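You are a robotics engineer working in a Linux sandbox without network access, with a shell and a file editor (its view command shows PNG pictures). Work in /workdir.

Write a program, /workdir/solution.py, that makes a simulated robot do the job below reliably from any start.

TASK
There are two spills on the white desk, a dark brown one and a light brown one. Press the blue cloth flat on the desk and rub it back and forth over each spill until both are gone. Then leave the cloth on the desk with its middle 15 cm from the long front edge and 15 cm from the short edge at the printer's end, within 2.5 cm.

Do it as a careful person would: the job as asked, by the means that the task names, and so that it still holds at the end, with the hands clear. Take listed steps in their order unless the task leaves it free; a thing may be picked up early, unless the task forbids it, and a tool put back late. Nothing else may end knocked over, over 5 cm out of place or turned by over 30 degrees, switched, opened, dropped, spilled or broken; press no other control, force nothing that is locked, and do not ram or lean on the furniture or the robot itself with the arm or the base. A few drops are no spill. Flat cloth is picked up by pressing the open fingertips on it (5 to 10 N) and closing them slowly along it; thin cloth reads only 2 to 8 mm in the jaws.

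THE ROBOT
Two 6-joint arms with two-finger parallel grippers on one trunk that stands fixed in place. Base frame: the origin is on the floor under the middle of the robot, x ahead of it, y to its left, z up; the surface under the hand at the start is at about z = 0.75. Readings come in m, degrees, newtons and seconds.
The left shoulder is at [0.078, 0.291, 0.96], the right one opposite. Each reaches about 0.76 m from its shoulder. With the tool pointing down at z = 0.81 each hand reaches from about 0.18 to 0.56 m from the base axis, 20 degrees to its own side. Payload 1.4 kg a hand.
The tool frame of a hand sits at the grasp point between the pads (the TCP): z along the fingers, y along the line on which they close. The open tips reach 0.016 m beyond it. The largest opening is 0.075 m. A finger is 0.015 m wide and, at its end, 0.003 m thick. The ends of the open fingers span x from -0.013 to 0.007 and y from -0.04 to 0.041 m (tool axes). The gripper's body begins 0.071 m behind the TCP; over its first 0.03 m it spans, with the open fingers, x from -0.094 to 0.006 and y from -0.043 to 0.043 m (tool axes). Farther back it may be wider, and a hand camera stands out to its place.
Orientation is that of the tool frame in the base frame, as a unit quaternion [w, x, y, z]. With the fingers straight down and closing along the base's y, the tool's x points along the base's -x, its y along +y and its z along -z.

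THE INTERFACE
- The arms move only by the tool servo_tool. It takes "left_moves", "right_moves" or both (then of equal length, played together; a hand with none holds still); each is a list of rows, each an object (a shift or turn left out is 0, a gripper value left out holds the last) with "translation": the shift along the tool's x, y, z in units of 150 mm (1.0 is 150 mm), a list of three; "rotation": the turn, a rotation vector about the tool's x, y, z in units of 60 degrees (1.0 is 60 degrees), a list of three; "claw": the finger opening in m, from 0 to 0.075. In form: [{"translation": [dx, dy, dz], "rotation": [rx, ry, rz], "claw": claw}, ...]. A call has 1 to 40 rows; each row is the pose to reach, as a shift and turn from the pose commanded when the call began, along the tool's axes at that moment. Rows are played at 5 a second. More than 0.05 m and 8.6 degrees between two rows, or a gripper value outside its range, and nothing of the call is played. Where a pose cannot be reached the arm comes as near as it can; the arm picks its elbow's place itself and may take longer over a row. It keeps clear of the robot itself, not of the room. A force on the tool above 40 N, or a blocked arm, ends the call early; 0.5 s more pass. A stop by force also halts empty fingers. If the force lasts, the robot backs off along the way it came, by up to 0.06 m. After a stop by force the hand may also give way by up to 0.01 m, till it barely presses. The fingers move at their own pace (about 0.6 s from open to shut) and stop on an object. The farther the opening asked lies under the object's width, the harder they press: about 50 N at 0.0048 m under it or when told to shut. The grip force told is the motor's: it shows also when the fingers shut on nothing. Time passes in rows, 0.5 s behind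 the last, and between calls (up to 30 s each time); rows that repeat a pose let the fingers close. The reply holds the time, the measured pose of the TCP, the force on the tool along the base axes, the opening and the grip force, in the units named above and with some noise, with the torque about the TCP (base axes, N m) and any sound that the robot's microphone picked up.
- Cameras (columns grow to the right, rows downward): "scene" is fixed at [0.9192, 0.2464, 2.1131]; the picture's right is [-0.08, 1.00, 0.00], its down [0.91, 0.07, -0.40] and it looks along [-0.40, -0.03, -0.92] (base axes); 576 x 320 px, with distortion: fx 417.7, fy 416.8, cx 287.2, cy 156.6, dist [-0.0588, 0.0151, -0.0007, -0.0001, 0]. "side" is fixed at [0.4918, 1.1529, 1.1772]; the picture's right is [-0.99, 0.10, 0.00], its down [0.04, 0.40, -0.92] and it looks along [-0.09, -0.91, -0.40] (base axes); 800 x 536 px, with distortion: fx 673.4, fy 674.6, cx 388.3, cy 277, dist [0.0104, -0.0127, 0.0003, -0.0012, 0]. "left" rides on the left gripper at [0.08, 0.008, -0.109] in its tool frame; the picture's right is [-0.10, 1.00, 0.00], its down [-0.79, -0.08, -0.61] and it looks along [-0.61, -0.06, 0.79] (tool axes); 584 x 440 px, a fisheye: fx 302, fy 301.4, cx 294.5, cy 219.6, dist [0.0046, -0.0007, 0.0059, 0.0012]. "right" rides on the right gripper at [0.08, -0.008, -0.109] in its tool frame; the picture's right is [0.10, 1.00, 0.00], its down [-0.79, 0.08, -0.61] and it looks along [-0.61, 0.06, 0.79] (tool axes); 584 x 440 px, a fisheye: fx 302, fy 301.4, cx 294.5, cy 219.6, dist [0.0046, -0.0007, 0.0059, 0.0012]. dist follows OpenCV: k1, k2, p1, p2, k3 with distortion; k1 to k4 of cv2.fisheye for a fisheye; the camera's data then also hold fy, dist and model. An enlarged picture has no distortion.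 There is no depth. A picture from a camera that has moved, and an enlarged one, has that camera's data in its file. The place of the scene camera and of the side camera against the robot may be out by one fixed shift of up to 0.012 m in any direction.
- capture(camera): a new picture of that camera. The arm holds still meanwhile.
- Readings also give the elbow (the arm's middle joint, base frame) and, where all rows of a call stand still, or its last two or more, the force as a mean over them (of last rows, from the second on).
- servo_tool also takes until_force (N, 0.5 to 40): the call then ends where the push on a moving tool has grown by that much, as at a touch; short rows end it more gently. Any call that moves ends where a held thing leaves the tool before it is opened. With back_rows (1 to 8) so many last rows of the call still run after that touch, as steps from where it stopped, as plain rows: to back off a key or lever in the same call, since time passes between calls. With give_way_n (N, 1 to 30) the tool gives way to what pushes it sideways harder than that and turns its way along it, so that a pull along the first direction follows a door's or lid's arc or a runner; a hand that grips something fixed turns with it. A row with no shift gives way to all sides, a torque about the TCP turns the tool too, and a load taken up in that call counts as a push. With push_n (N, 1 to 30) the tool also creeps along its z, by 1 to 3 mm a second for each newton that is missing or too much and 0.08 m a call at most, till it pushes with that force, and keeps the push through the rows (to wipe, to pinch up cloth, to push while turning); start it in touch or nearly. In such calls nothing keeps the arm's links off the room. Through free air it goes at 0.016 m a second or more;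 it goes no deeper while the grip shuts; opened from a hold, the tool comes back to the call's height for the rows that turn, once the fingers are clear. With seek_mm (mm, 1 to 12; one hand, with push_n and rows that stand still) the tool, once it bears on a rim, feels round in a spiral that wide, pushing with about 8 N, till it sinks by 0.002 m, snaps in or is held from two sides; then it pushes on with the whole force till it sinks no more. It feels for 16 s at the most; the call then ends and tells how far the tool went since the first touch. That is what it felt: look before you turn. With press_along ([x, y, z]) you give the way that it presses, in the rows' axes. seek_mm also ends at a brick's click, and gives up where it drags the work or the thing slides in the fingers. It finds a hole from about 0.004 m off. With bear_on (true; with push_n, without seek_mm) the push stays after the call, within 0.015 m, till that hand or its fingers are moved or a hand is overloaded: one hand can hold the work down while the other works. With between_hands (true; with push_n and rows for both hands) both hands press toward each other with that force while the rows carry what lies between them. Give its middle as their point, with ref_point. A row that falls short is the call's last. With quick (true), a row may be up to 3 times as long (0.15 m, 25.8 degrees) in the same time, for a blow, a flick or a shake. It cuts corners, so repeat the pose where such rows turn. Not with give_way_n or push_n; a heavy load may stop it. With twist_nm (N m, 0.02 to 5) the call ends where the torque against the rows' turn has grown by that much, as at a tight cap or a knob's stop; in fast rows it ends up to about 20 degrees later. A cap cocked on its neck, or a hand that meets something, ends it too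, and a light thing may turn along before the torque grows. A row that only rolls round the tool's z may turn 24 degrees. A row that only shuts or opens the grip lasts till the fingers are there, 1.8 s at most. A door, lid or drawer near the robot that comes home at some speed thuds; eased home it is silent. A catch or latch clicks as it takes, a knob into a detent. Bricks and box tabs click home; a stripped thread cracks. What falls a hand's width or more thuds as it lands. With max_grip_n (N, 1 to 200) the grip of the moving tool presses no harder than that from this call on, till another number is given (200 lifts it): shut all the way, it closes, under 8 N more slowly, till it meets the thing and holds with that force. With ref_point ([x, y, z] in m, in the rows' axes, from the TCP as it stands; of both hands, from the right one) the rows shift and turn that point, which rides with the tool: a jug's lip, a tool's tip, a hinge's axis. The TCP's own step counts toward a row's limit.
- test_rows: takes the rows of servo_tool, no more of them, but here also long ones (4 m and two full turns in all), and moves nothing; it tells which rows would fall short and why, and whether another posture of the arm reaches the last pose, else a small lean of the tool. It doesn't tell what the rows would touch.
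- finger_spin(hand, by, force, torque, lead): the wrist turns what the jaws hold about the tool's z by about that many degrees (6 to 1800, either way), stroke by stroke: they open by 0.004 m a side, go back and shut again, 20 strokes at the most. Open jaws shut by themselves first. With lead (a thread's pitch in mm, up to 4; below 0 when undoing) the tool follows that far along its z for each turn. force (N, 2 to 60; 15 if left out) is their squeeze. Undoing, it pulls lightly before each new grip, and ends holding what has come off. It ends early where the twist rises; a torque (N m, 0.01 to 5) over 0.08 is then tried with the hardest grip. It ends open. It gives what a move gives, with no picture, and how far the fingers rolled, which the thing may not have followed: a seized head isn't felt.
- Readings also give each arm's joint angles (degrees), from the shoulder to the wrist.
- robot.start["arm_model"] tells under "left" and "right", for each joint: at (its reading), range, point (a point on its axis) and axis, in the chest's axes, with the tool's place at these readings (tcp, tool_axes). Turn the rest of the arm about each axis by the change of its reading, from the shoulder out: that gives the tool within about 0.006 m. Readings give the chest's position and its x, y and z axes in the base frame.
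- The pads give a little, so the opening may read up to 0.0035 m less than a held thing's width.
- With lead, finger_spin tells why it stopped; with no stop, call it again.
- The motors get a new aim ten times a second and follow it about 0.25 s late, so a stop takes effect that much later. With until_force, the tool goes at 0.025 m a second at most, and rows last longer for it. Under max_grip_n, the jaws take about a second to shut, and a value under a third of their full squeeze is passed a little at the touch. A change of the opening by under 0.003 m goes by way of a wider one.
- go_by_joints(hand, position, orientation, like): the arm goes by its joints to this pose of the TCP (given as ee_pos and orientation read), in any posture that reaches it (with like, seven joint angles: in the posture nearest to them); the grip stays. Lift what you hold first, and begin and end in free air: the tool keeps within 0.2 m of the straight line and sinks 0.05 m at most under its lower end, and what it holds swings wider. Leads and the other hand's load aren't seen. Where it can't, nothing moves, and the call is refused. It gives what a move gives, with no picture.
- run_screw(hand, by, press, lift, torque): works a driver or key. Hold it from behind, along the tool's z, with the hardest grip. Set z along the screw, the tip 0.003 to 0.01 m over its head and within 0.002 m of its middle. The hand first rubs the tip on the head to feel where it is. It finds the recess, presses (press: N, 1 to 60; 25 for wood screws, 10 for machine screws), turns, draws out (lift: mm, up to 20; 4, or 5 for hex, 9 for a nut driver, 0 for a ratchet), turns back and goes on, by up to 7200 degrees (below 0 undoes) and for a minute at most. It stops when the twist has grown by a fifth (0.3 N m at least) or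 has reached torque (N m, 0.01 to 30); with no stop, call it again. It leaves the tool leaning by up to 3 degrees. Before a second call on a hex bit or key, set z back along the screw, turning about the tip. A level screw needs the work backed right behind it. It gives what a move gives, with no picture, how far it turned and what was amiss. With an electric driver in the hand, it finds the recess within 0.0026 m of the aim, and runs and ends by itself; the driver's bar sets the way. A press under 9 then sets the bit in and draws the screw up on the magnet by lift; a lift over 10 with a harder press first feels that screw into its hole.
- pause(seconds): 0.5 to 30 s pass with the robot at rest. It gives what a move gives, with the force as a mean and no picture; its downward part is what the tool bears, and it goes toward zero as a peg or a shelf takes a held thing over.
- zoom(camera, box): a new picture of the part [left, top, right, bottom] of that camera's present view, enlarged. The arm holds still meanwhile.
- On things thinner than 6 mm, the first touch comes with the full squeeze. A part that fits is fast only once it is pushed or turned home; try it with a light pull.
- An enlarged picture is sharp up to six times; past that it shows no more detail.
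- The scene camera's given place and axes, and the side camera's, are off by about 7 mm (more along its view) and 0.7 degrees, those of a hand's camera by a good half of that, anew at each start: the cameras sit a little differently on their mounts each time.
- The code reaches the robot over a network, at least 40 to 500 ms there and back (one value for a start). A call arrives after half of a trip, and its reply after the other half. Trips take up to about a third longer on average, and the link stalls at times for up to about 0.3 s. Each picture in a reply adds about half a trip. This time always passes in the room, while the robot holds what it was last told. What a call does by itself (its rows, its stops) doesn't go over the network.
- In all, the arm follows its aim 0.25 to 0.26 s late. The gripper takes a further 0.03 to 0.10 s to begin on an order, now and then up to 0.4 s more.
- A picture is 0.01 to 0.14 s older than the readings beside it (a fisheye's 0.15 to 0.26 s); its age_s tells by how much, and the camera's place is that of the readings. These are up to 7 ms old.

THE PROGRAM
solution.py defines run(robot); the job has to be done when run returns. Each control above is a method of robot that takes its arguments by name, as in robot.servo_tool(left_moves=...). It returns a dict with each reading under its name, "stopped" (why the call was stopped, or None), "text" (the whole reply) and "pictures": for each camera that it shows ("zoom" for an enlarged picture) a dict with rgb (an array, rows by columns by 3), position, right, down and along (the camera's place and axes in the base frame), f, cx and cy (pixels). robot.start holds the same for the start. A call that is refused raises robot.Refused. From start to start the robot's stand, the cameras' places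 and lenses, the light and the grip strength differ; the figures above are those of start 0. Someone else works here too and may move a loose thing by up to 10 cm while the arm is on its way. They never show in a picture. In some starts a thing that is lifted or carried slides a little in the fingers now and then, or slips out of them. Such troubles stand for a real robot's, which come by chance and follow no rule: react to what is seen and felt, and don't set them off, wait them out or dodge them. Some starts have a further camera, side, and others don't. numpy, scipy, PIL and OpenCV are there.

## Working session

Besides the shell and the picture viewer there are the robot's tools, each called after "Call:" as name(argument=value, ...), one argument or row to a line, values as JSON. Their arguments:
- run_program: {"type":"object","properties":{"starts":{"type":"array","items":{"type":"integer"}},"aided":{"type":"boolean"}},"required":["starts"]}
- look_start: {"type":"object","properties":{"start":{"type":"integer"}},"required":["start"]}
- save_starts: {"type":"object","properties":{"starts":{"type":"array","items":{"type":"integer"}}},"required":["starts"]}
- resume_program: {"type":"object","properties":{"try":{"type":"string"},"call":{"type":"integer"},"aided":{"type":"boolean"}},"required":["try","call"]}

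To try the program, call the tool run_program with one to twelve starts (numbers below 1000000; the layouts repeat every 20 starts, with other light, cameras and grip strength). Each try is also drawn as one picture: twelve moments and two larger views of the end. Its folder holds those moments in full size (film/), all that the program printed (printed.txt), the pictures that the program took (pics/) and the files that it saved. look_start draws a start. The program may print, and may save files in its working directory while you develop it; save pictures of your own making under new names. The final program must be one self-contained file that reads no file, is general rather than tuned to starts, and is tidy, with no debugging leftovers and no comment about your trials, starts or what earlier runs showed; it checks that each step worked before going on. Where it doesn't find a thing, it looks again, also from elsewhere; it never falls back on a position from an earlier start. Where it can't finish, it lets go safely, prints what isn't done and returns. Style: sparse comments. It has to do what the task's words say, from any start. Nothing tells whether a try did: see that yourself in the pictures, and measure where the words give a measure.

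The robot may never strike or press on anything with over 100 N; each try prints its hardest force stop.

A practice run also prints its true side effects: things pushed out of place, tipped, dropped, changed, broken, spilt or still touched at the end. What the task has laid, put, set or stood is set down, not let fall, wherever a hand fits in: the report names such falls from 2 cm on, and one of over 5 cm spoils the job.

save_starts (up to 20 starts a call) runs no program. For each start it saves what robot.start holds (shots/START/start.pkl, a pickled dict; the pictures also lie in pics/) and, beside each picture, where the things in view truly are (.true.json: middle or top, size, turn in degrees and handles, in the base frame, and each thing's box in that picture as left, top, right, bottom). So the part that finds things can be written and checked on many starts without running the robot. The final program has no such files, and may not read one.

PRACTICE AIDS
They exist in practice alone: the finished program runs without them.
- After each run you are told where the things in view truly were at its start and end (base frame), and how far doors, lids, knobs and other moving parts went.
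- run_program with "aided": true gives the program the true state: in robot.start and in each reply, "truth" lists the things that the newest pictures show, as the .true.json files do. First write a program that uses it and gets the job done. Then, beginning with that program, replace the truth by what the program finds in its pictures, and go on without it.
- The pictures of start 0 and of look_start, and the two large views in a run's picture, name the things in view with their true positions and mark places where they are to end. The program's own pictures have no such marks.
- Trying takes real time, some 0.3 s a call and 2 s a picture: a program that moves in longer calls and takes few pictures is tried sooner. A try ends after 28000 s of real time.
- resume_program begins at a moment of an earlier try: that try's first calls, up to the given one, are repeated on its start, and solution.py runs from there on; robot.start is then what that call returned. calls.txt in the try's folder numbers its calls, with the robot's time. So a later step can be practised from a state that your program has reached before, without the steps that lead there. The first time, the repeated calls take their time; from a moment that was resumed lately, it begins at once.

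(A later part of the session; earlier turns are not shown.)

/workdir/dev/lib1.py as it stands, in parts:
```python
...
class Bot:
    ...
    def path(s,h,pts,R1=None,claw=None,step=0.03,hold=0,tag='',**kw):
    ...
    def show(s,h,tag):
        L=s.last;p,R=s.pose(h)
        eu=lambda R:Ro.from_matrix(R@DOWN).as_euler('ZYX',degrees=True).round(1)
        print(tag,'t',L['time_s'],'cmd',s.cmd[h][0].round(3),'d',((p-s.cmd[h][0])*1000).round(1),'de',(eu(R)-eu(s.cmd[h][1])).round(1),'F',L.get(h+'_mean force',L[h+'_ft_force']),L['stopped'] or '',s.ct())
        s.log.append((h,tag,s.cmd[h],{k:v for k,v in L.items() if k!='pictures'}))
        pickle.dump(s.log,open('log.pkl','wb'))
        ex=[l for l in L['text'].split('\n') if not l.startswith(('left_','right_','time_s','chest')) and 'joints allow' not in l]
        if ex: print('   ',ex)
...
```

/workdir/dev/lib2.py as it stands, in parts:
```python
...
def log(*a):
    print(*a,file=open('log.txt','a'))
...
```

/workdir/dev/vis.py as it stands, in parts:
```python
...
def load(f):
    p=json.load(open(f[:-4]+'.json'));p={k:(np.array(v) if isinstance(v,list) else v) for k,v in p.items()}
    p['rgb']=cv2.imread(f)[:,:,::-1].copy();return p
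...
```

View /workdir/m.png

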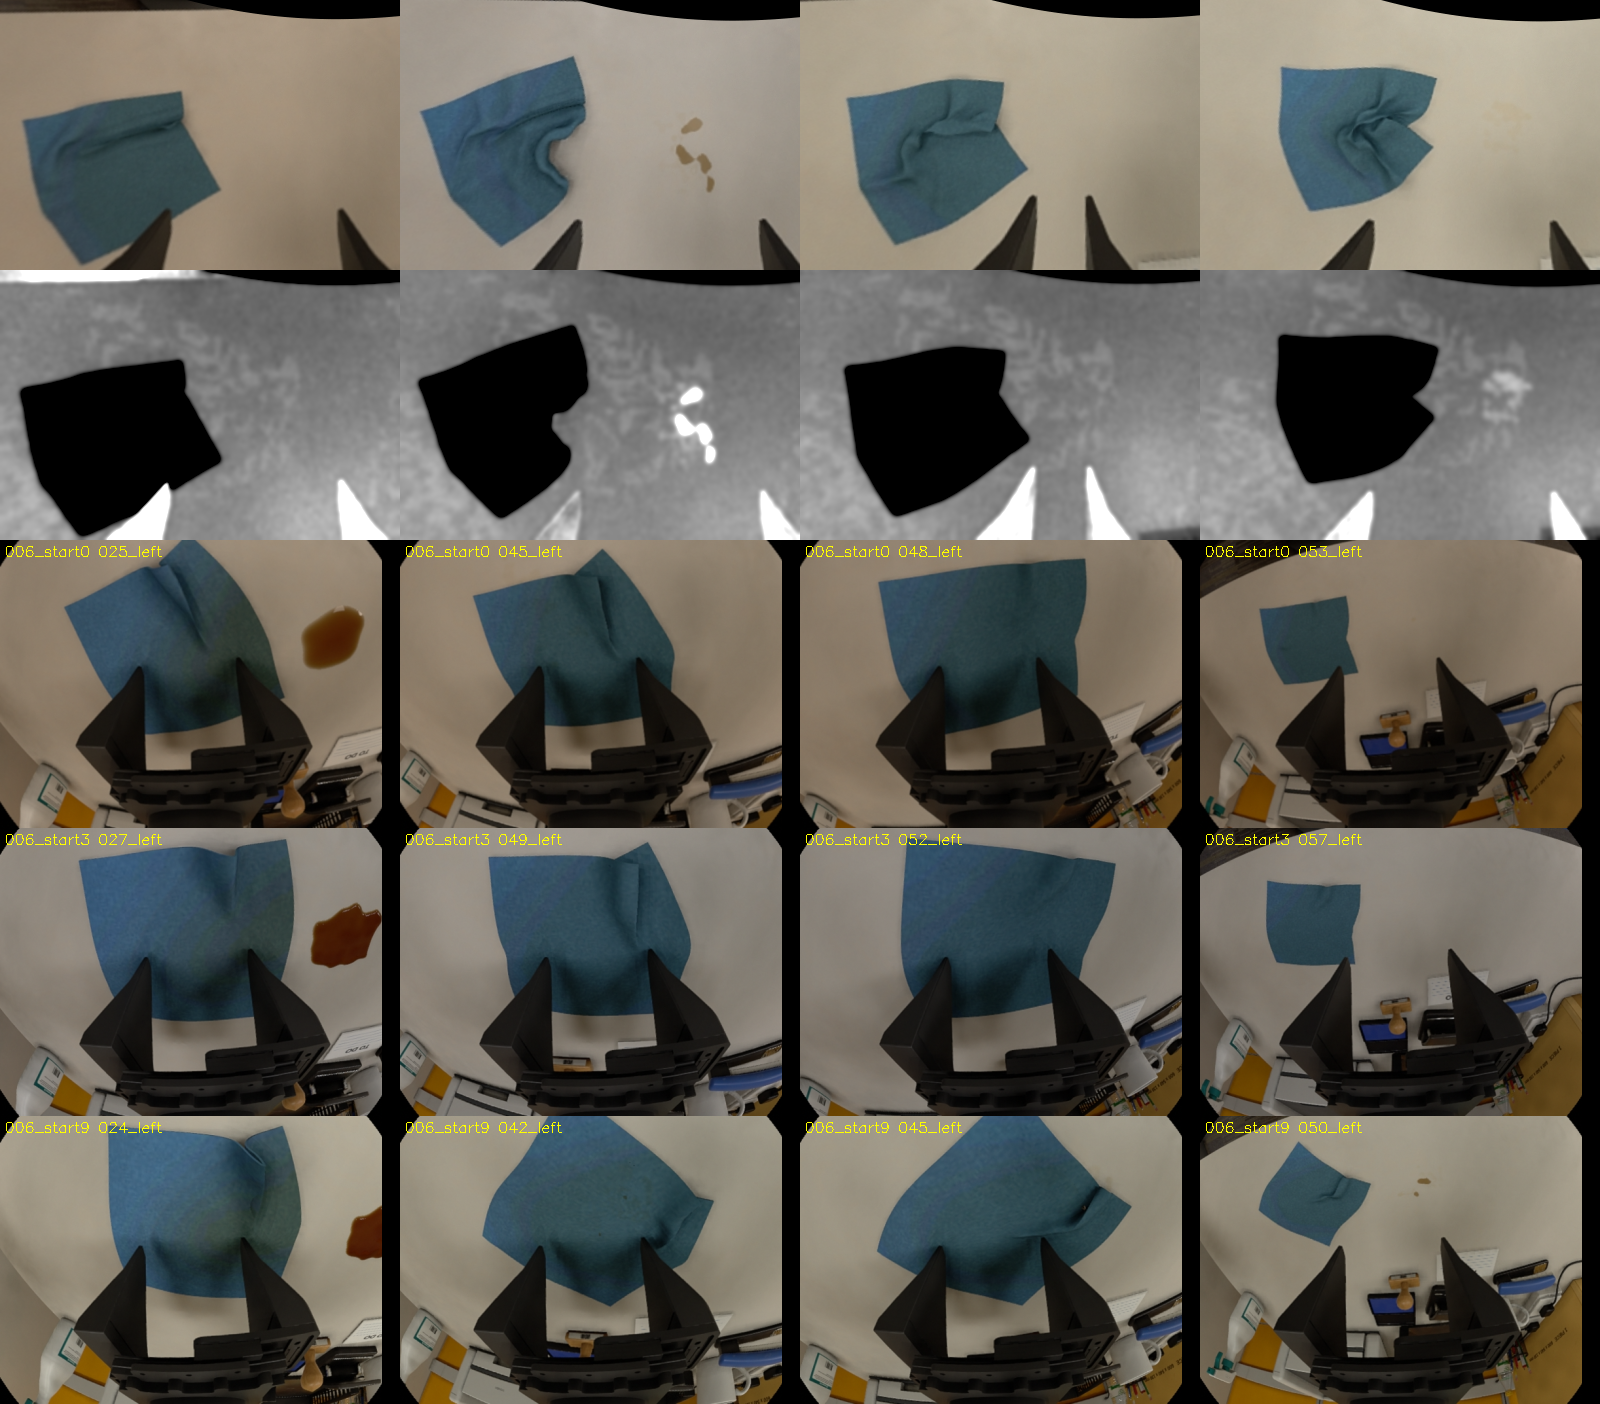

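Call:
save_starts(
  starts=[20,21,22,23,24,25,26,27,28,29,30,31,32,33,34,35,36,37,38,39],
)

```text
shots/20: start.pkl, pics/000_scene.true.json, pics/000_right.true.json, pics/000_left.true.json, pics/000_side.true.json
shots/21: start.pkl, pics/000_scene.true.json, pics/000_right.true.json, pics/000_left.true.json, pics/000_side.true.json
shots/22: start.pkl, pics/000_scene.true.json, pics/000_right.true.json, pics/000_left.true.json, pics/000_side.true.json
shots/23: start.pkl, pics/000_scene.true.json, pics/000_right.true.json, pics/000_left.true.json, pics/000_side.true.json
shots/24: start.pkl, pics/000_scene.true.json, pics/000_right.true.json, pics/000_left.true.json, pics/000_side.true.json
shots/25: start.pkl, pics/000_scene.true.json, pics/000_right.true.json, pics/000_left.true.json, pics/000_side.true.json
shots/26: start.pkl, pics/000_scene.true.json, pics/000_right.true.json, pics/000_left.true.json, pics/000_side.true.json
shots/27: start.pkl, pics/000_scene.true.json, pics/000_right.true.json, pics/000_left.true.json, pics/000_side.true.json
shots/28: start.pkl, pics/000_scene.true.json, pics/000_right.true.json, pics/000_left.true.json, pics/000_side.true.json
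shots/29: start.pkl, pics/000_scene.true.json, pics/000_right.true.json, pics/000_left.true.json, pics/000_side.true.json
shots/30: start.pkl, pics/000_scene.true.json, pics/000_right.true.json, pics/000_left.true.json, pics/000_side.true.json
shots/31: start.pkl, pics/000_scene.true.json, pics/000_right.true.json, pics/000_left.true.json, pics/000_side.true.json
shots/32: start.pkl, pics/000_scene.true.json, pics/000_right.true.json, pics/000_left.true.json, pics/000_side.true.json
shots/33: start.pkl, pics/000_scene.true.json, pics/000_right.true.json, pics/000_left.true.json, pics/000_side.true.json
shots/34: start.pkl, pics/000_scene.true.json, pics/000_right.true.json, pics/000_left.true.json, pics/000_side.true.json
shots/35: start.pkl, pics/000_scene.true.json, pics/000_right.true.json, pics/000_left.true.json, pics/000_side.true.json
shots/36: start.pkl, pics/000_scene.true.json, pics/000_right.true.json, pics/000_left.true.json, pics/000_side.true.json
shots/37: start.pkl, pics/000_scene.true.json, pics/000_right.true.json, pics/000_left.true.json, pics/000_side.true.json
shots/38: start.pkl, pics/000_scene.true.json, pics/000_right.true.json, pics/000_left.true.json, pics/000_side.true.json
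shots/39: start.pkl, pics/000_scene.true.json, pics/000_right.true.json, pics/000_left.true.json, pics/000_side.true.json
```

```bash
cd /workdir; cat > dev/a_vision.py <<'E'
"""Wipe two spills off the desk with the cloth and leave the cloth by the desk's corner.

The cloth is never lifted: a fingertip presses it near its leading edge and slides it, so it stays flat.
"""
import cv2
import numpy as np
from scipy import ndimage
from scipy.spatial.transform import Rotation

DESK_Z = 0.75
EDGE_GAP = 0.15
GOAL_TOLERANCE = 0.025

CELL = 0.002
ORIGIN = np.array([0.14, -0.60])
GRID = ORIGIN + CELL * np.moveaxis(np.mgrid[:410, :700], 0, -1)


class Trouble(Exception):
    """A step did not work."""


def unit(v):
    return v / (np.linalg.norm(v) + 1e-12)


def depth_in(mask):
    return cv2.distanceTransform(mask.astype(np.uint8), cv2.DIST_L2, 5) * CELL


def grow(mask, by):
    return depth_in(~mask) <= by


def blobs(mask, least, most):
    """Connected parts of a mask whose area lies in the given range (m^2)."""
    _, labels, stats, _ = cv2.connectedComponentsWithStats(mask.astype(np.uint8))
    areas = stats[:, cv2.CC_STAT_AREA] * CELL ** 2
    return [labels == i for i, area in enumerate(areas) if i and least <= area <= most]


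def middle(mask):
    return GRID[mask].mean(0)


def hull(mask):
    out = np.zeros(mask.shape, np.uint8)
    cv2.fillConvexPoly(out, cv2.convexHull(cv2.findNonZero(mask.astype(np.uint8))), 1)
    return out > 0


def shifted(mask, by):
    return ndimage.shift(mask, np.round(by / CELL), order=0)


def project(pic, points):
    """Pixel columns and rows of base-frame points; points behind the camera get -1."""
    x, y, z = ((points - pic["position"]) @ pic[axis] for axis in ("right", "down", "along"))
    k = pic.get("dist")
    if pic.get("model") == "fisheye":
        r = np.hypot(x, y) + 1e-9
        t = np.arctan2(r, z)
        s = t * (1 + k[0] * t ** 2 + k[1] * t ** 4 + k[2] * t ** 6 + k[3] * t ** 8) / r
        u, v = x * s, y * s
    else:
        u, v = x / np.maximum(z, 1e-3), y / np.maximum(z, 1e-3)
        if k is not None:
            r = np.minimum(u * u + v * v, 2.5)
            s = 1 + k[0] * r + k[1] * r ** 2 + k[4] * r ** 3
            u, v = (u * s + 2 * k[2] * u * v + k[3] * (r + 2 * u * u),
                    v * s + 2 * k[3] * u * v + k[2] * (r + 2 * v * v))
    u, v = u * pic["f"] + pic["cx"], v * pic.get("fy", pic["f"]) + pic["cy"]
    return np.where(z > 0, u, -1).astype(np.float32), np.where(z > 0, v, -1).astype(np.float32)


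class View:
    """A picture laid onto the desk's plane, with its colours taken relative to the desk's."""

    def __init__(self, pic, level=DESK_Z):
        u, v = project(pic, np.dstack([GRID, np.full(GRID.shape[:2], level)]))
        rows, columns = pic["rgb"].shape[:2]
        self.seen = (u > 1) & (u < columns - 2) & (v > 1) & (v < rows - 2)
        rgb = cv2.remap(cv2.GaussianBlur(pic["rgb"].astype(np.float32), (0, 0), 0.7), u, v, cv2.INTER_LINEAR)
        logs = np.log(rgb + 10)
        weakest = rgb.min(2) * self.seen
        brightest = np.percentile(weakest[self.seen], 95) if self.seen.any() else 0
        red, green, blue = np.moveaxis(logs - np.median(logs[weakest >= 0.8 * brightest], 0), 2, 0)
        self.light = green
        self.brown = red - blue
        self.blue = self.seen & (green - red > 0.13) & (blue - red > 0.13)
        self.stained = self.seen & (self.brown > np.where(red > -0.35, 0.15, 0.4)) & (red > -1.2)
        self.white = self.seen & ~self.blue & ~self.stained & (green > -0.6)

    def white_around(self, mask):
        ring = grow(mask, 0.02) & ~grow(mask, 0.008) & self.seen
        return self.white[ring].mean() if ring.any() else 0.0

    def cloth(self):
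        """Mask of the cloth, if it lies in plain view."""
        broad = grow(depth_in(ndimage.binary_fill_holes(self.blue)) > 0.015, 0.022)
        found = [m for m in blobs(ndimage.binary_fill_holes(self.blue) & broad, 0.008, 0.045)
                 if self.white_around(m) > 0.7 and self.seen[grow(m, 0.004)].all()]
        return max(found, key=np.sum, default=None)

    def brown_patches(self):
        joined = depth_in(grow(self.stained, 0.008)) > 0.008
        return [m for m in map(hull, blobs(joined, 4e-4, 0.015)) if self.white_around(m) > 0.8]

    def residue(self, region):
        """Mask of the drops and faint smears on the bare desk within a region."""
        bare = depth_in(self.white | self.stained) > 0.008
        weight = (bare & self.white).astype(np.float32)
        usual = (cv2.GaussianBlur(self.brown * weight, (0, 0), 15)
                 / (cv2.GaussianBlur(weight, (0, 0), 15) + 1e-6))
        tinted = bare & (cv2.GaussianBlur(self.brown, (0, 0), 1) - usual > 0.04)
        marks = [m for m in blobs(tinted, 2e-5, 0.03) if region[m].mean() > 0.5 and self.white_around(m) > 0.75]
        return np.any(marks, 0) if marks else np.zeros_like(bare)

    def desk_edge(self, desk, axis):
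        """Inward normal and offset of the desk's edge on the low side of a base axis."""
        step = np.roll(self.light, -3, axis) - np.roll(self.light, 3, axis)
        first = desk & (np.cumsum(desk, axis) == 1) & (depth_in(self.seen) > 0.012)
        step = np.where(ndimage.maximum_filter1d(first, 9, axis), step, 0)
        slope = np.gradient(np.exp(self.light), axis=axis) * (step > 0.25)
        points = GRID[(slope == slope.max(axis, keepdims=True)) & (slope > 0)]
        if len(points) < 60:
            return None
        best = points[:0]
        for angle in np.radians(np.arange(-25, 25, 0.5) + 90 * axis):
            offsets = points @ [np.cos(angle), np.sin(angle)]
            close = np.abs(offsets[::4, None] - offsets) < 0.003
            best = max(best, points[close[close.sum(1).argmax()]], key=len)
        if len(best) < 60:
            return None
        normal = np.linalg.svd(best - best.mean(0), full_matrices=False)[2][1]
        normal *= np.sign(normal[axis])
        return normal, normal @ best.mean(0)

    def goal(self):
        """The place EDGE_GAP from the front edge and from the short edge at the printer's end."""
        tops = blobs(depth_in(self.white) > 0.01, 0.03, np.inf)
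        if not tops:
            return None
        desk = grow(max(tops, key=lambda m: np.exp(3 * self.light[m]).sum()), 0.012) & self.white
        edges = [self.desk_edge(desk, axis) for axis in (0, 1)]
        if None in edges or abs(edges[0][0] @ edges[1][0]) > 0.12:
            return None
        return np.linalg.solve([e[0] for e in edges], [e[1] + EDGE_GAP for e in edges])

    def shift_of(self, cloth, around, radius):
        """How far a known outline of the cloth has to move to fit what is seen near a point; None if it doesn't."""
        near = np.linalg.norm(GRID - around, axis=2) < radius
        blue, bare = self.blue & near, (self.white | self.stained) & near
        span = 35
        evidence = np.pad(blue.astype(np.float32) - bare, span)
        fit = cv2.GaussianBlur(cv2.matchTemplate(evidence, cloth.astype(np.float32), cv2.TM_CCORR), (0, 0), 2)
        shift = (np.array(np.unravel_index(fit.argmax(), fit.shape)) - span) * CELL
        return shift if blue.sum() * CELL ** 2 > 0.002 and fit.max() > 0.65 * blue.sum() else None
E
cat > dev/t_vis.py <<'E'
import sys,pickle,json,time;sys.path.insert(0,'dev')
from a_vision import *
np.set_printoptions(suppress=True,linewidth=200)
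mm=lambda v:'None' if v is None else '%d,%d'%tuple(np.round(v*1000))
for i in range(40):
    s=pickle.load(open(f'shots/{i}/start.pkl','rb'))
    th={t['name']:t for t in json.load(open(f'shots/{i}/pics/000_scene.true.json'))['things']}
    c=np.array(th['cleaning cloth']['centre'][:2]);g=np.array(th['desk right end']['top'][:2])+[-0.04,-0.35]
    t=time.time();v=View(s['pictures']['scene']);m=v.cloth();G=v.goal();P=v.brown_patches();t=time.time()-t
    r=View(s['pictures']['right']);Gr=r.goal()
    print(i,'S' if 'side' in s['pictures'] else '-','off',mm(middle(m)-c),'rel',mm(None if G is None else middle(m)-G-c+g),'hand',mm(None if Gr is None else Gr-g),' '.join(mm(middle(p)-G)+':%d'%(p.sum()*.04) for p in P))
print(t)
E
python3 dev/t_vis.py
```

```text
0 S off 0,1 rel 2,0 hand None -8,191:29 -9,371:38 181,366:25 322,893:85
1 S off -12,-12 rel 6,3 hand None -7,376:38 200,369:30
2 S off 10,9 rel -1,-2 hand 6,7 -14,366:36 -10,185:29 180,359:21
3 S off 18,-5 rel 0,-1 hand None -10,190:31 -13,369:37 181,362:22
4 S off -14,-9 rel 5,0 hand None -4,375:37 -4,194:29 198,368:25
5 S off 17,6 rel 0,-2 hand 5,-2 -12,366:37 189,360:25
6 S off 5,-10 rel 3,3 hand -7,-11 -9,192:30 -11,374:36 182,368:23
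7 S off 17,2 rel 3,-5 hand None -6,367:37 201,357:30
8 S off -12,12 rel 0,-3 hand None -9,187:29 -10,368:36 184,360:23
9 S off 3,-14 rel 5,0 hand -1,31 -7,193:31 -8,376:39 195,366:27
10 S off 30,-3 rel 4,0 hand None -11,373:36 190,369:24
11 S off -4,1 rel 1,-1 hand -5,3 -11,370:36 -8,189:28 184,365:20
12 S off -9,-9 rel 4,2 hand -14,6 -11,374:38 -8,192:30 190,368:26
13 S off -6,-22 rel 11,6 hand None -4,199:31 -5,385:37 192,379:23
14 S off -9,-14 rel 3,0 hand None -5,194:30 -4,376:36 187,366:24
15 S off -12,-3 rel 0,-2 hand None -9,368:37 -6,187:27 185,361:21
16 S off -3,-5 rel 4,-3 hand None -1,375:33 193,364:21
17 S off -2,-13 rel -1,-4 hand -1,-10 -5,176:16 -7,369:34 188,360:23
18 S off 10,3 rel 4,0 hand 10,54 -8,192:29 -9,374:37 185,366:23
19 S off -15,0 rel -3,-4 hand None 186,356:24
20 S off -2,5 rel 1,1 hand None 185,368:23 384,892:131
21 S off 8,-1 rel -3,-3 hand 6,0 -14,366:37 -11,187:28 177,361:23
22 S off 1,-19 rel 9,0 hand 13,11 -4,197:31 -3,380:39 203,370:28
23 S off -9,-7 rel 3,2 hand 0,71 -11,374:38 -8,193:29 190,370:25 327,899:87
24 S off -3,-13 rel 1,0 hand None -11,370:37 -9,190:29 191,363:26
25 S off -10,-13 rel 1,-1 hand 7,-2 -8,188:29 -10,369:36 184,362:22
26 S off 4,-16 rel 6,3 hand -8,-11 -8,377:38 -5,195:30 192,373:24 286,907:45
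27 S off 8,-18 rel 4,-2 hand None -7,372:38 -6,191:30 195,364:26
28 S off -13,-1 rel 3,1 hand 1,0 -10,372:37 -8,190:30 186,367:21
29 S off -10,2 rel -3,-3 hand 1,31 -12,364:36 -9,186:27 183,359:21
30 S off -2,4 rel 2,-2 hand None -8,371:36 -7,190:29 187,366:21
31 S off 10,-7 rel 2,-1 hand -11,3 -10,370:37 -8,189:29 190,364:25 363,884:84
32 S off 11,-15 rel 8,-6 hand -15,1 -9,372:36 200,367:29 268,901:16
33 S off 1,-6 rel 1,0 hand None -11,371:35 -9,189:29 181,366:23
34 S off -1,1 rel 1,-1 hand None 196,364:27
35 S off 7,10 rel 2,0 hand -2,-10 -8,189:32 186,372:21
36 S off 3,-16 rel 4,1 hand 5,17 -9,375:36 190,369:23
37 S off 2,-4 rel 3,2 hand None -7,191:28 -11,374:36 189,368:23
38 S off 14,-2 rel 1,-1 hand 1,-9 -9,188:28 -7,372:30 184,364:21
39 S off 6,11 rel 4,-5 hand -3,-2 -4,190:28 -3,371:36 196,362:23
0.09211277961730957
```

```bash
cd /workdir; python3 - <<'E'
s=open('dev/a_vision.py').read()
s=s.replace('''    def __init__(self, pic, level=DESK_Z):''','''    def __init__(self, pic, level=DESK_Z, hidden=None):''')
s=s.replace('''        rgb = cv2.remap(cv2.Gau''','''        if hidden is not None:
            self.seen &= cv2.remap(hidden, u, v, cv2.INTER_NEAREST) == 0
        rgb = cv2.remap(cv2.Gau''')
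s=s.replace('''GRID = ORIGIN + CELL * np.moveaxis(np.mgrid[:410, :700], 0, -1)
''','''GRID = ORIGIN + CELL * np.moveaxis(np.mgrid[:410, :700], 0, -1)

JOINTS = [0, 1, 3, 4, 5, 6]
STIFFNESS = np.array([80.0, 80.0, 80.0, 20.0, 10.0, 10.0])  # N m / rad
TIP = np.array([0.0, 0.0, 0.016])  # from the TCP, tool axes
WRIST = np.array([-0.043, 0.0, -0.256])  # from the tips, tool axes
WRIST_REACH = 0.48
EASY_REACH, FULL_REACH = 0.56, 0.63  # of the tips, from the arm's base axis
OPEN, NARROW = 0.075, 0.015

PUSH_N = 6.0
FRICTION = 0.45
ROCK_DEG = 9.0
''')
open('dev/a_vision.py','w').write(s)
E
cat > dev/b_arm.py <<'E'


class Arm:
    """One arm, steered by the point between its fingertips."""

    def __init__(self, robot, name):
        self.robot, self.name, self.readings = robot, name, robot.start
        model = robot.start["arm_model"][name]
        chest = np.array(robot.start["chest axes"])
        self.home = np.radians(model["at"])[JOINTS]
        self.limits = np.radians(model["range"])[JOINTS].T
        self.pivots = np.array(model["point"])[JOINTS] @ chest + robot.start["chest position"]
        self.axes = [unit(a) for a in np.array(model["axis"])[JOINTS] @ chest]
        self.base = self.pivots[0, :2]
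        self.home_pose = self.command = self.pose()
        self.offset = np.zeros(2)  # from places in the overview to this hand's readings
        self.level = DESK_Z
        self.pressing = self.parked = False
        self.place = self.command[0][:2]
        self.set_stance(0)

    def set_stance(self, yaw, claw=OPEN, rock=0.0, spin=0.0):
        self.yaw, self.claw, self.rock, self.spin = yaw, claw, rock, spin

    def radius(self, place):
        return np.linalg.norm(place - self.base)

    def bearing(self, place):
        return np.degrees(np.arctan2(*(place - self.base)[::-1]))

    def pose(self):
        turn = Rotation.from_quat(np.roll(self.readings[self.name + "_orientation"], -1)).as_matrix()
        return np.array(self.readings[self.name + "_ee_pos"]) + turn @ TIP, turn

    def lower_tip(self, turn):
        return -np.sign(self.rock) * turn[:, 1] * self.claw / 2

    def fingertip(self):
        point, turn = self.pose()
        return point + self.lower_tip(turn)

    def forward(self, angles):
        """Pose and Jacobian at these joint angles."""
        turn, shift, pivots, axes = np.eye(3), np.zeros(3), [], []
        for axis, pivot, angle in zip(self.axes, self.pivots, angles - self.home):
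            pivots.append(turn @ pivot + shift)
            axes.append(turn @ axis)
            joint = cv2.Rodrigues(axis * angle)[0]
            shift, turn = shift + turn @ (pivot - joint @ pivot), turn @ joint
        point = turn @ self.home_pose[0] + shift
        return point, turn @ self.home_pose[1], np.hstack([np.cross(axes, point - pivots), axes]).T

    def inverse(self, point, turn):
        angles = self.home
        for _ in range(50):
            at, at_turn, jacobian = self.forward(angles)
            error = np.r_[point - at, cv2.Rodrigues(turn @ at_turn.T)[0].ravel()]
            if np.linalg.norm(error) < 2e-4:
                return angles
            step = np.linalg.solve(jacobian.T @ jacobian + 1e-5 * np.eye(6), jacobian.T @ error)
            angles = np.clip(angles + step * min(1, 0.4 / np.abs(step).max()), *self.limits)
        raise Trouble(f"the {self.name} hand cannot reach {point.round(2)}")

    def orientation(self, place):
        """The present stance, leaning outward just enough to reach a place on the desk."""
        spun = Rotation.from_euler("z", self.spin, degrees=True).as_matrix() @ np.diag([-1.0, 1.0, -1.0])
        for lean in range(12, 53 if self.spin else 39):
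            yaw = self.yaw + np.clip((lean - 26) / 16, 0, 1) * (self.bearing(place) - self.yaw)
            turn = Rotation.from_euler("ZXY", [yaw, self.rock, -lean], degrees=True).as_matrix() @ spun
            wrist = np.r_[place, DESK_Z] + turn @ WRIST
            out = self.radius(wrist[:2]) - self.radius(self.pivots[1, :2])
            if np.hypot(out, wrist[2] - self.pivots[1, 2]) < WRIST_REACH:
                break
        return turn

    def loaded(self, place, push, way=(0.0, 0.0)):
        """The command under which the soft joints keep the tips at a place while they push and slide."""
        angles = self.inverse(np.r_[place, self.level], self.orientation(place))
        force = push * np.r_[-FRICTION * np.array(way), 1]
        return self.forward(angles - self.forward(angles)[2][:3].T @ force / STIFFNESS)[:2]

    def play(self, poses):
        path = [self.command]
        for point, turn in poses:
            last, last_turn = path[-1]
            swing = cv2.Rodrigues(last_turn.T @ turn)[0]
            count = int(max(np.linalg.norm(point - last) / 0.035, np.linalg.norm(swing) / 0.12)) + 1
            path += [(last + (point - last) * t, last_turn @ cv2.Rodrigues(swing * t)[0])
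                     for t in np.arange(1, count + 1) / count]
        for first in range(1, len(path), 40):
            part = path[first:first + 40]
            last, last_turn = self.command
            rows = [{"translation": ((last_turn.T @ (point - turn @ TIP - last) + TIP) / 0.15).tolist(),
                     "rotation": (Rotation.from_matrix(last_turn.T @ turn).as_rotvec(degrees=True) / 60).tolist(),
                     "claw": self.claw} for point, turn in part]
            self.readings = self.robot.servo_tool(**{self.name + "_moves": rows})
            self.command = part[-1]
            if self.readings["stopped"]:
                self.command, self.pressing = self.pose(), False
                raise Trouble(f"the {self.name} arm was stopped: {self.readings['stopped']}")
        if not self.pressing and np.linalg.norm(self.pose()[0] - self.command[0]) > 0.03:
            self.command = self.pose()
            raise Trouble(f"the {self.name} hand did not get where it was sent")

    def hover(self, place, height):
        pose = np.r_[place, DESK_Z + height], self.orientation(place)
        self.inverse(*pose)
        self.place, self.parked = place, False
        self.play([pose, pose])

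    def press(self, place):
        """Set the lower fingertip down at a place and load it till the desk bears it."""
        below = self.lower_tip(self.orientation(self.place))
        self.place = place - below[:2]
        self.level = DESK_Z + 0.006 - below[2]
        turn = self.orientation(self.place)
        poses = [(np.r_[self.place, self.level + h], turn) for h in (0.035, 0.035, 0.02, 0.01, 0.0)]
        poses += [self.loaded(self.place, PUSH_N * share) for share in (0.25, 0.5, 0.75)]
        self.pressing = True
        self.play(poses)
        while self.level > DESK_Z - 0.03:
            self.level = self.pose()[0][2]
            self.play([self.loaded(self.place, PUSH_N)])
            if self.level - self.pose()[0][2] < 0.004:
                return
        raise Trouble("the fingertips found no desk to press on")

    def slide(self, place, speed):
        way = unit(place - self.place)
        length = np.linalg.norm(place - self.place)
        places = np.linspace(self.place, place, int(length / (0.2 * speed)) + 2)
        for part in np.array_split(places, int(length / 0.11) + 1):
            self.level = self.pose()[0][2]
            self.play([self.loaded(p, PUSH_N, way) for p in part])
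            self.place = part[-1]

    def lift(self):
        """Take the load off, then go straight up."""
        point, turn = self.pose()
        poses = [(point + [0, 0, h], turn) for h in (0.0, 0.012)] if self.pressing else []
        self.place, self.pressing = point[:2], False
        if point[2] < DESK_Z + 0.06:
            self.play(poses + [(np.r_[self.place, DESK_Z + 0.075], turn)])

    def park(self):
        """Swing aside, out of the way of the other arm and of the scene camera."""
        if not self.parked:
            self.lift()
            place = self.base + [0.21, 0.15 * np.sign(self.base[1])]
            self.set_stance(self.bearing(place))
            self.hover(place, 0.2)
            self.parked = True

    def look(self):
        pic = self.robot.capture(camera=self.name)["pictures"][self.name]
        point, turn = self.pose()
        half = self.claw / 2
        parts = [[(x, side * (half + y), z) for x in (-0.013, 0.007)
                  for y, z in ((0, 0), (0.004, 0), (0, -0.087), (0.03, -0.087))] for side in (-1, 1)]
        parts.append([(x, y, z) for x, z in ((-0.094, -0.08), (0.006, -0.087), (0.006, -0.16))
                      for y in (-0.065, 0, 0.065)])
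        gripper = np.zeros(pic["rgb"].shape[:2], np.uint8)
        for corners in parts:
            pixels = np.column_stack(project(pic, point + np.array(corners) @ turn.T))
            cv2.fillConvexPoly(gripper, cv2.convexHull(pixels.astype(np.int32)), 1)
        gripper = cv2.dilate(gripper, cv2.getStructuringElement(cv2.MORPH_ELLIPSE, (25, 25)))
        return View(pic, self.fingertip()[2] if self.pressing else DESK_Z, gripper)

    def look_at(self, place, height=0.17):
        self.set_stance(self.bearing(place))
        self.hover(self.base + unit(place - self.base) * np.clip(self.radius(place) - 0.06, 0.24, 0.42), height)
        return self.look()

    def on_cloth(self, view):
        near = np.linalg.norm(GRID - self.fingertip()[:2], axis=2) < 0.022
        return view.blue[near].sum() > 2 * (view.white | view.stained)[near].sum()

    def press_cloth(self, cloth, spot):
        """Press a fingertip on a spot of the cloth, guided by the hand's own camera."""
        self.hover(spot + self.offset - self.lower_tip(self.orientation(spot))[:2], 0.07)
        shift = self.look().shift_of(cloth, self.fingertip()[:2], 0.14)
        if shift is None or np.linalg.norm(shift) > 0.06:
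            raise Trouble("the cloth is not where it was seen")
        for allowed in (0.009, 0.012, 0.018):
            self.press(spot + shift)
            view, tip = self.look(), self.fingertip()[:2]
            seen = view.shift_of(cloth, tip, 0.105)
            if seen is None:
                break
            miss = spot + seen - tip
            if np.linalg.norm(miss) < allowed and self.on_cloth(view):
                self.offset = seen
                return
            shift = shift + miss
            self.lift()
        raise Trouble("the fingertip did not land well on the cloth")
E
cat > dev/c_job.py <<'E'


def leading_spot(cloth, way, farthest=0.1):
    """The spot farthest ahead of the cloth's middle that is still well inside its edge."""
    spots = middle(cloth) + np.arange(0, farthest, CELL)[:, None] * way
    depth = ndimage.map_coordinates(depth_in(cloth), ((spots - ORIGIN) / CELL).T, order=1)
    return spots[depth >= min(0.024, depth.max())][-1]


class Job:
    def __init__(self, robot):
        self.robot = robot
        self.arms = [Arm(robot, "left"), Arm(robot, "right")]
        self.spills = []  # each one's mask in the overview, and its shift in the close view
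        self.dirty = []
        self.clean = False
        self.miss = None

    def park(self):
        for arm in sorted(self.arms, key=lambda a: not a.pressing):
            arm.park()

    def nearest(self, place):
        return min(self.arms, key=lambda arm: arm.radius(place))

    def close_view(self, place, height=0.17):
        arm = self.nearest(place)
        for other in self.arms:
            other.lift() if other is arm else other.park()
        return arm.look_at(place, height)

    def views(self):
        """The overview first; then, for as long as they are asked for, the hands' views along the desk."""
        self.park()
        for _ in range(2):
            yield View(self.robot.capture(camera="scene")["pictures"]["scene"])
        for x in (0.42, 0.55):
            for y in (-0.2, -0.05, 0.1, 0.3, 0.5):
                yield self.close_view(np.array([x, y]), 0.22)

    def find(self, what, *finders):
        for view in self.views():
            found = [finder(view) for finder in finders]
            if all(f is not None for f in found):
                return found
        raise Trouble(f"{what} could not be found")

    def find_cloth(self):
        return self.find("the cloth", View.cloth)[0]

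    def find_spills(self):
        """Brown patches that keep their outline when seen from elsewhere lie flat on the desk."""
        for view in self.views():
            for patch in sorted(view.brown_patches(), key=lambda m: middle(m)[0]):
                place = middle(patch)
                if (self.nearest(place).radius(place) > FULL_REACH
                        or any(np.linalg.norm(place - middle(m)) < 0.07 for m, _ in self.spills)):
                    continue
                for other in self.close_view(place).brown_patches():
                    shift = middle(other) - place
                    moved = shifted(patch, shift)
                    if np.linalg.norm(shift) < 0.07 and (moved & other).sum() > 0.65 * (moved | other).sum():
                        self.spills.append((patch, shift))
                        self.dirty.append(patch)
                        break
                if len(self.spills) == 2:
                    return
        if not self.spills:
            raise Trouble("no spill could be found")

    def pull(self, cloth, target):
        """Slide the cloth by its leading edge toward a target, as far as one hand can take it."""
        move = target - middle(cloth)
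        spot = leading_spot(cloth, unit(move))
        options = []
        for arm in self.arms:
            places = np.linspace(spot, spot + move, 21) + arm.offset
            radii = np.array([arm.radius(p) for p in places])
            share = (np.cumprod(radii <= max(EASY_REACH, radii[0])).sum() - 1) / 20
            if radii[0] < FULL_REACH and share > 0.1:
                options.append((share, -radii.max(), arm))
        if options:
            share, _, arm = max(options, key=lambda option: option[:2])
            move = move * share
        else:
            arm = self.nearest(middle(cloth))
            move = 0.1 * unit(arm.base - middle(cloth))
            spot = leading_spot(cloth, unit(move))
        # With its camera turned to the side the hand can lean farther and so reach farther.
        spin = -90 * np.sign(arm.base[1]) if arm.radius(spot + arm.offset) > FULL_REACH else 0
        arm.set_stance(arm.bearing(max(spot, spot + move, key=arm.radius)), NARROW, spin=spin)
        self.take(arm, cloth, spot)
        arm.slide(arm.place + move, min(0.05, np.linalg.norm(move)))
        arm.lift()

    def take(self, arm, cloth, spot):
        for other in self.arms:
            if other is not arm:
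                other.park()
        self.miss = None
        arm.press_cloth(cloth, spot)

    def bring(self, target, good_enough):
        for _ in range(6):
            cloth = self.find_cloth()
            if good_enough(middle(cloth)):
                return cloth
            self.pull(cloth, target)
        raise Trouble("the cloth does not follow the hand")

    def wipe(self, stain):
        """Slide the pressed cloth onto a stain and rub it back and forth along the desk."""
        place, half = middle(stain), np.ptp(GRID[stain], axis=0) / 2
        arm = self.nearest(place)
        side = 1.0 if middle(self.find_cloth())[1] < place[1] else -1.0
        beside = place - [0, side * (half[1] + 0.11)]
        reach = max(EASY_REACH, arm.radius(beside) + 0.02)
        cloth = self.bring(beside, lambda at: abs(at[0] - place[0]) < 0.025 and arm.radius(at) < reach)
        # The open hand rocks onto whichever finger leads, so that the cloth is always pulled and never pushed.
        arm.set_stance(0, OPEN, rock=-side * ROCK_DEG)
        self.take(arm, cloth, leading_spot(cloth, np.array([0, side]), 0.052))
        centre = place + arm.place - middle(cloth)
        stroke, lane = max(0.04, half[1] + 0.008), max(0.01, half[0] - 0.022)
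        for across in (0, -lane, 0, lane):
            for way in (side, -side):
                arm.rock = -way * ROCK_DEG
                arm.slide(centre + [across, way * stroke], 0.03)
            if not arm.on_cloth(arm.look()):
                raise Trouble("the cloth slipped from under the fingers")
        arm.lift()

    def inspect(self):
        """What is left at and around the spills' places, as a list of masks."""
        left = np.zeros(GRID.shape[:2], bool)
        for patch, shift in self.spills:
            view, was = self.close_view(middle(patch)), shifted(patch, shift)
            if (view.white | view.stained)[was].mean() < 0.9:
                raise Trouble("a spill's place is hidden")
            left |= shifted(view.residue(grow(was, 0.11)), -shift)
        return [hull(m & left) for m in blobs(grow(left, 0.025), 0, np.inf)]

    def clean_desk(self):
        goal, = self.find("the desk's corner", View.goal)
        for _ in range(4):
            while self.dirty:
                cloth = middle(self.find_cloth())
                self.dirty.sort(key=lambda m: np.linalg.norm(middle(m) - cloth))
                self.wipe(self.dirty[0])
                self.dirty.pop(0)
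            self.bring(goal, lambda at: np.linalg.norm(at - goal) < 0.04)
            self.dirty = self.inspect()
            if not self.dirty:
                self.clean = True
                return

    def leave_cloth(self):
        for allowed in (0.008, 0.008, 0.01, 0.012, 0.015, 0.018, np.inf):
            cloth, goal = self.find("the cloth by the desk's corner", View.cloth, View.goal)
            self.miss = np.linalg.norm(goal - middle(cloth))
            if self.miss < allowed:
                return
            self.pull(cloth, goal)

    def attempt(self, step, tries):
        for _ in range(tries):
            try:
                return step()
            except (Trouble, self.robot.Refused) as trouble:
                print(f"{step.__name__}: {trouble}")

    def report(self):
        if len(self.spills) < 2:
            print(f"Not done: only {len(self.spills)} of the two spills were found.")
        if self.spills:
            print("No trace is left where the cloth wiped." if self.clean else "Not done: the desk is not clean.")
        if self.miss is None:
            print("Not done: the cloth is not known to lie at its place.")
        else:
            verdict = "The" if self.miss < GOAL_TOLERANCE else "Not done: the"
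            print(f"{verdict} cloth's middle lies {1000 * self.miss:.0f} mm from its place.")


def run(robot):
    job = Job(robot)
    job.attempt(job.find_spills, 2)
    if job.spills:
        job.attempt(job.clean_desk, 6)
        job.attempt(job.leave_cloth, 4)
    job.attempt(job.park, 3)
    job.report()
E
cat > dev/z_debug.py <<'E'


def _log(*a):
    print(*a, file=open('log.txt', 'a'))
_mm = lambda v: 'None' if v is None else ','.join('%d' % x for x in np.round(np.array(v) * 1000))
def _ct(L):
    for t in L.get('truth', []):
        if t['name'] == 'cleaning cloth':
            k = np.array(t['own_corners']); d = k[2] - k[1] + k[3] - k[0]
            return f"| {_mm(t['centre'][:2])} o{t['lies_open']} y{np.degrees(np.arctan2(d[1], d[0])):.0f}"
    return ''
def _wrap(cls, name, show):
    f = getattr(cls, name)
    def g(self, *a, **k):
        r = f(self, *a, **k); _log(name, show(self, r, *a)); return r
    g.__name__ = name
    setattr(cls, name, g)
_st = lambda s, r, *a: f"{s.name[0]} t{s.readings['time_s']:.0f} want {_mm(s.place)} at {_mm(s.pose()[0])} F{s.readings[s.name + '_ft_force'][2]} {_ct(s.readings)}"
for _n in ('press', 'slide', 'hover'): _wrap(Arm, _n, _st)
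_wrap(View, 'shift_of', lambda s, r, *a: _mm(r))
_wrap(View, 'goal', lambda s, r, *a: _mm(r))
_wrap(View, 'cloth', lambda s, r, *a: 'None' if r is None else _mm(middle(r)) + ' a%d' % (r.sum() * .04))
_wrap(View, 'brown_patches', lambda s, r, *a: [_mm(middle(m)) + ' a%d' % (m.sum() * .04) for m in r])
_wrap(Job, 'inspect', lambda s, r, *a: [_mm(middle(m)) + ' a%.1f' % (m.sum() * .04) for m in r])
E
cat > dev/mk.sh <<'E'
cd /workdir; cat dev/a_vision.py dev/b_arm.py dev/c_job.py $@ > solution.py; python3 -c "import solution"
E
sh dev/mk.sh dev/z_debug.py
```

```text
(no output)
```

Call:
run_program(
  starts=[1],
  aided=true,
)

```text
start 1: the program ran to its end; ended at 350 s after 212 calls; force stops 0; side effects: none; picture: runs/008_start1/film.png
truly, at the start (base frame, m): cleaning cloth middle [0.688, -0.122, 0.751], its own corners [[0.599, -0.05, 0.751], [0.616, -0.207, 0.751], [0.773, -0.192, 0.751], [0.756, -0.036, 0.751]], 100% lying open; desk right end top [0.52, 0.18, 0.75], turned -90.0 degrees; rubber stamp middle [0.665, 0.195, 0.789], turned -85.0 degrees; spray bottle trigger middle [0.714, -0.269, 0.975], turned to -0.0 degrees (shut 0.0, open 20.0); index card middle [0.638, 0.325, 0.751], turned -87.0 degrees
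truly, at the end (base frame, m): cleaning cloth middle [0.471, -0.168, 0.751], its own corners [[0.574, -0.163, 0.751], [0.475, -0.063, 0.751], [0.367, -0.155, 0.751], [0.464, -0.271, 0.751]], 93% lying open; desk right end top [0.52, 0.18, 0.75], turned -90.0 degrees; stapler arm middle [0.67, 0.468, 0.791], turned to -0.0 degrees (shut 0.0, open 9.0)
truly, parts that move: spray bottle trigger turns from 0 (shut) to 20 (open) degrees: -0 at the start, -0 to -0 on the way, -0 at the end; stapler arm turns from 0 (shut) to 9 (open) degrees: -0 at the start, -0 to -0 on the way, -0 at the end; hole punch lever turns from 0 (shut) to 16 (open) degrees: -0 at the start, -0 to -0 on the way, -0 at the end; printer toner door turns from 0 (shut) to 88 (open) degrees: -0 at the start, -0 to -0 on the way, -0 at the end; top drawer unit drawer slides from 0 (shut) to 455 (open) mm: 0 at the start, 0 to 0 on the way, 0 at the end; ink pad lid turns from 0 (shut) to 180 (open) degrees: 180 at the start, 180 to 180 on the way, 180 at the end; printer power button slides from 0 (shut) to 2 (open) mm: -0 at the start, -0 to -0 on the way, -0 at the end; printer paper drawer slides from 0 (shut) to 320 (open) mm: 0 at the start, 0 to 0 on the way, 0 at the end
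clean_desk: the fingertip did not land well on the cloth
No trace is left where the cloth wiped.
The cloth's middle lies 8 mm from its place.
```

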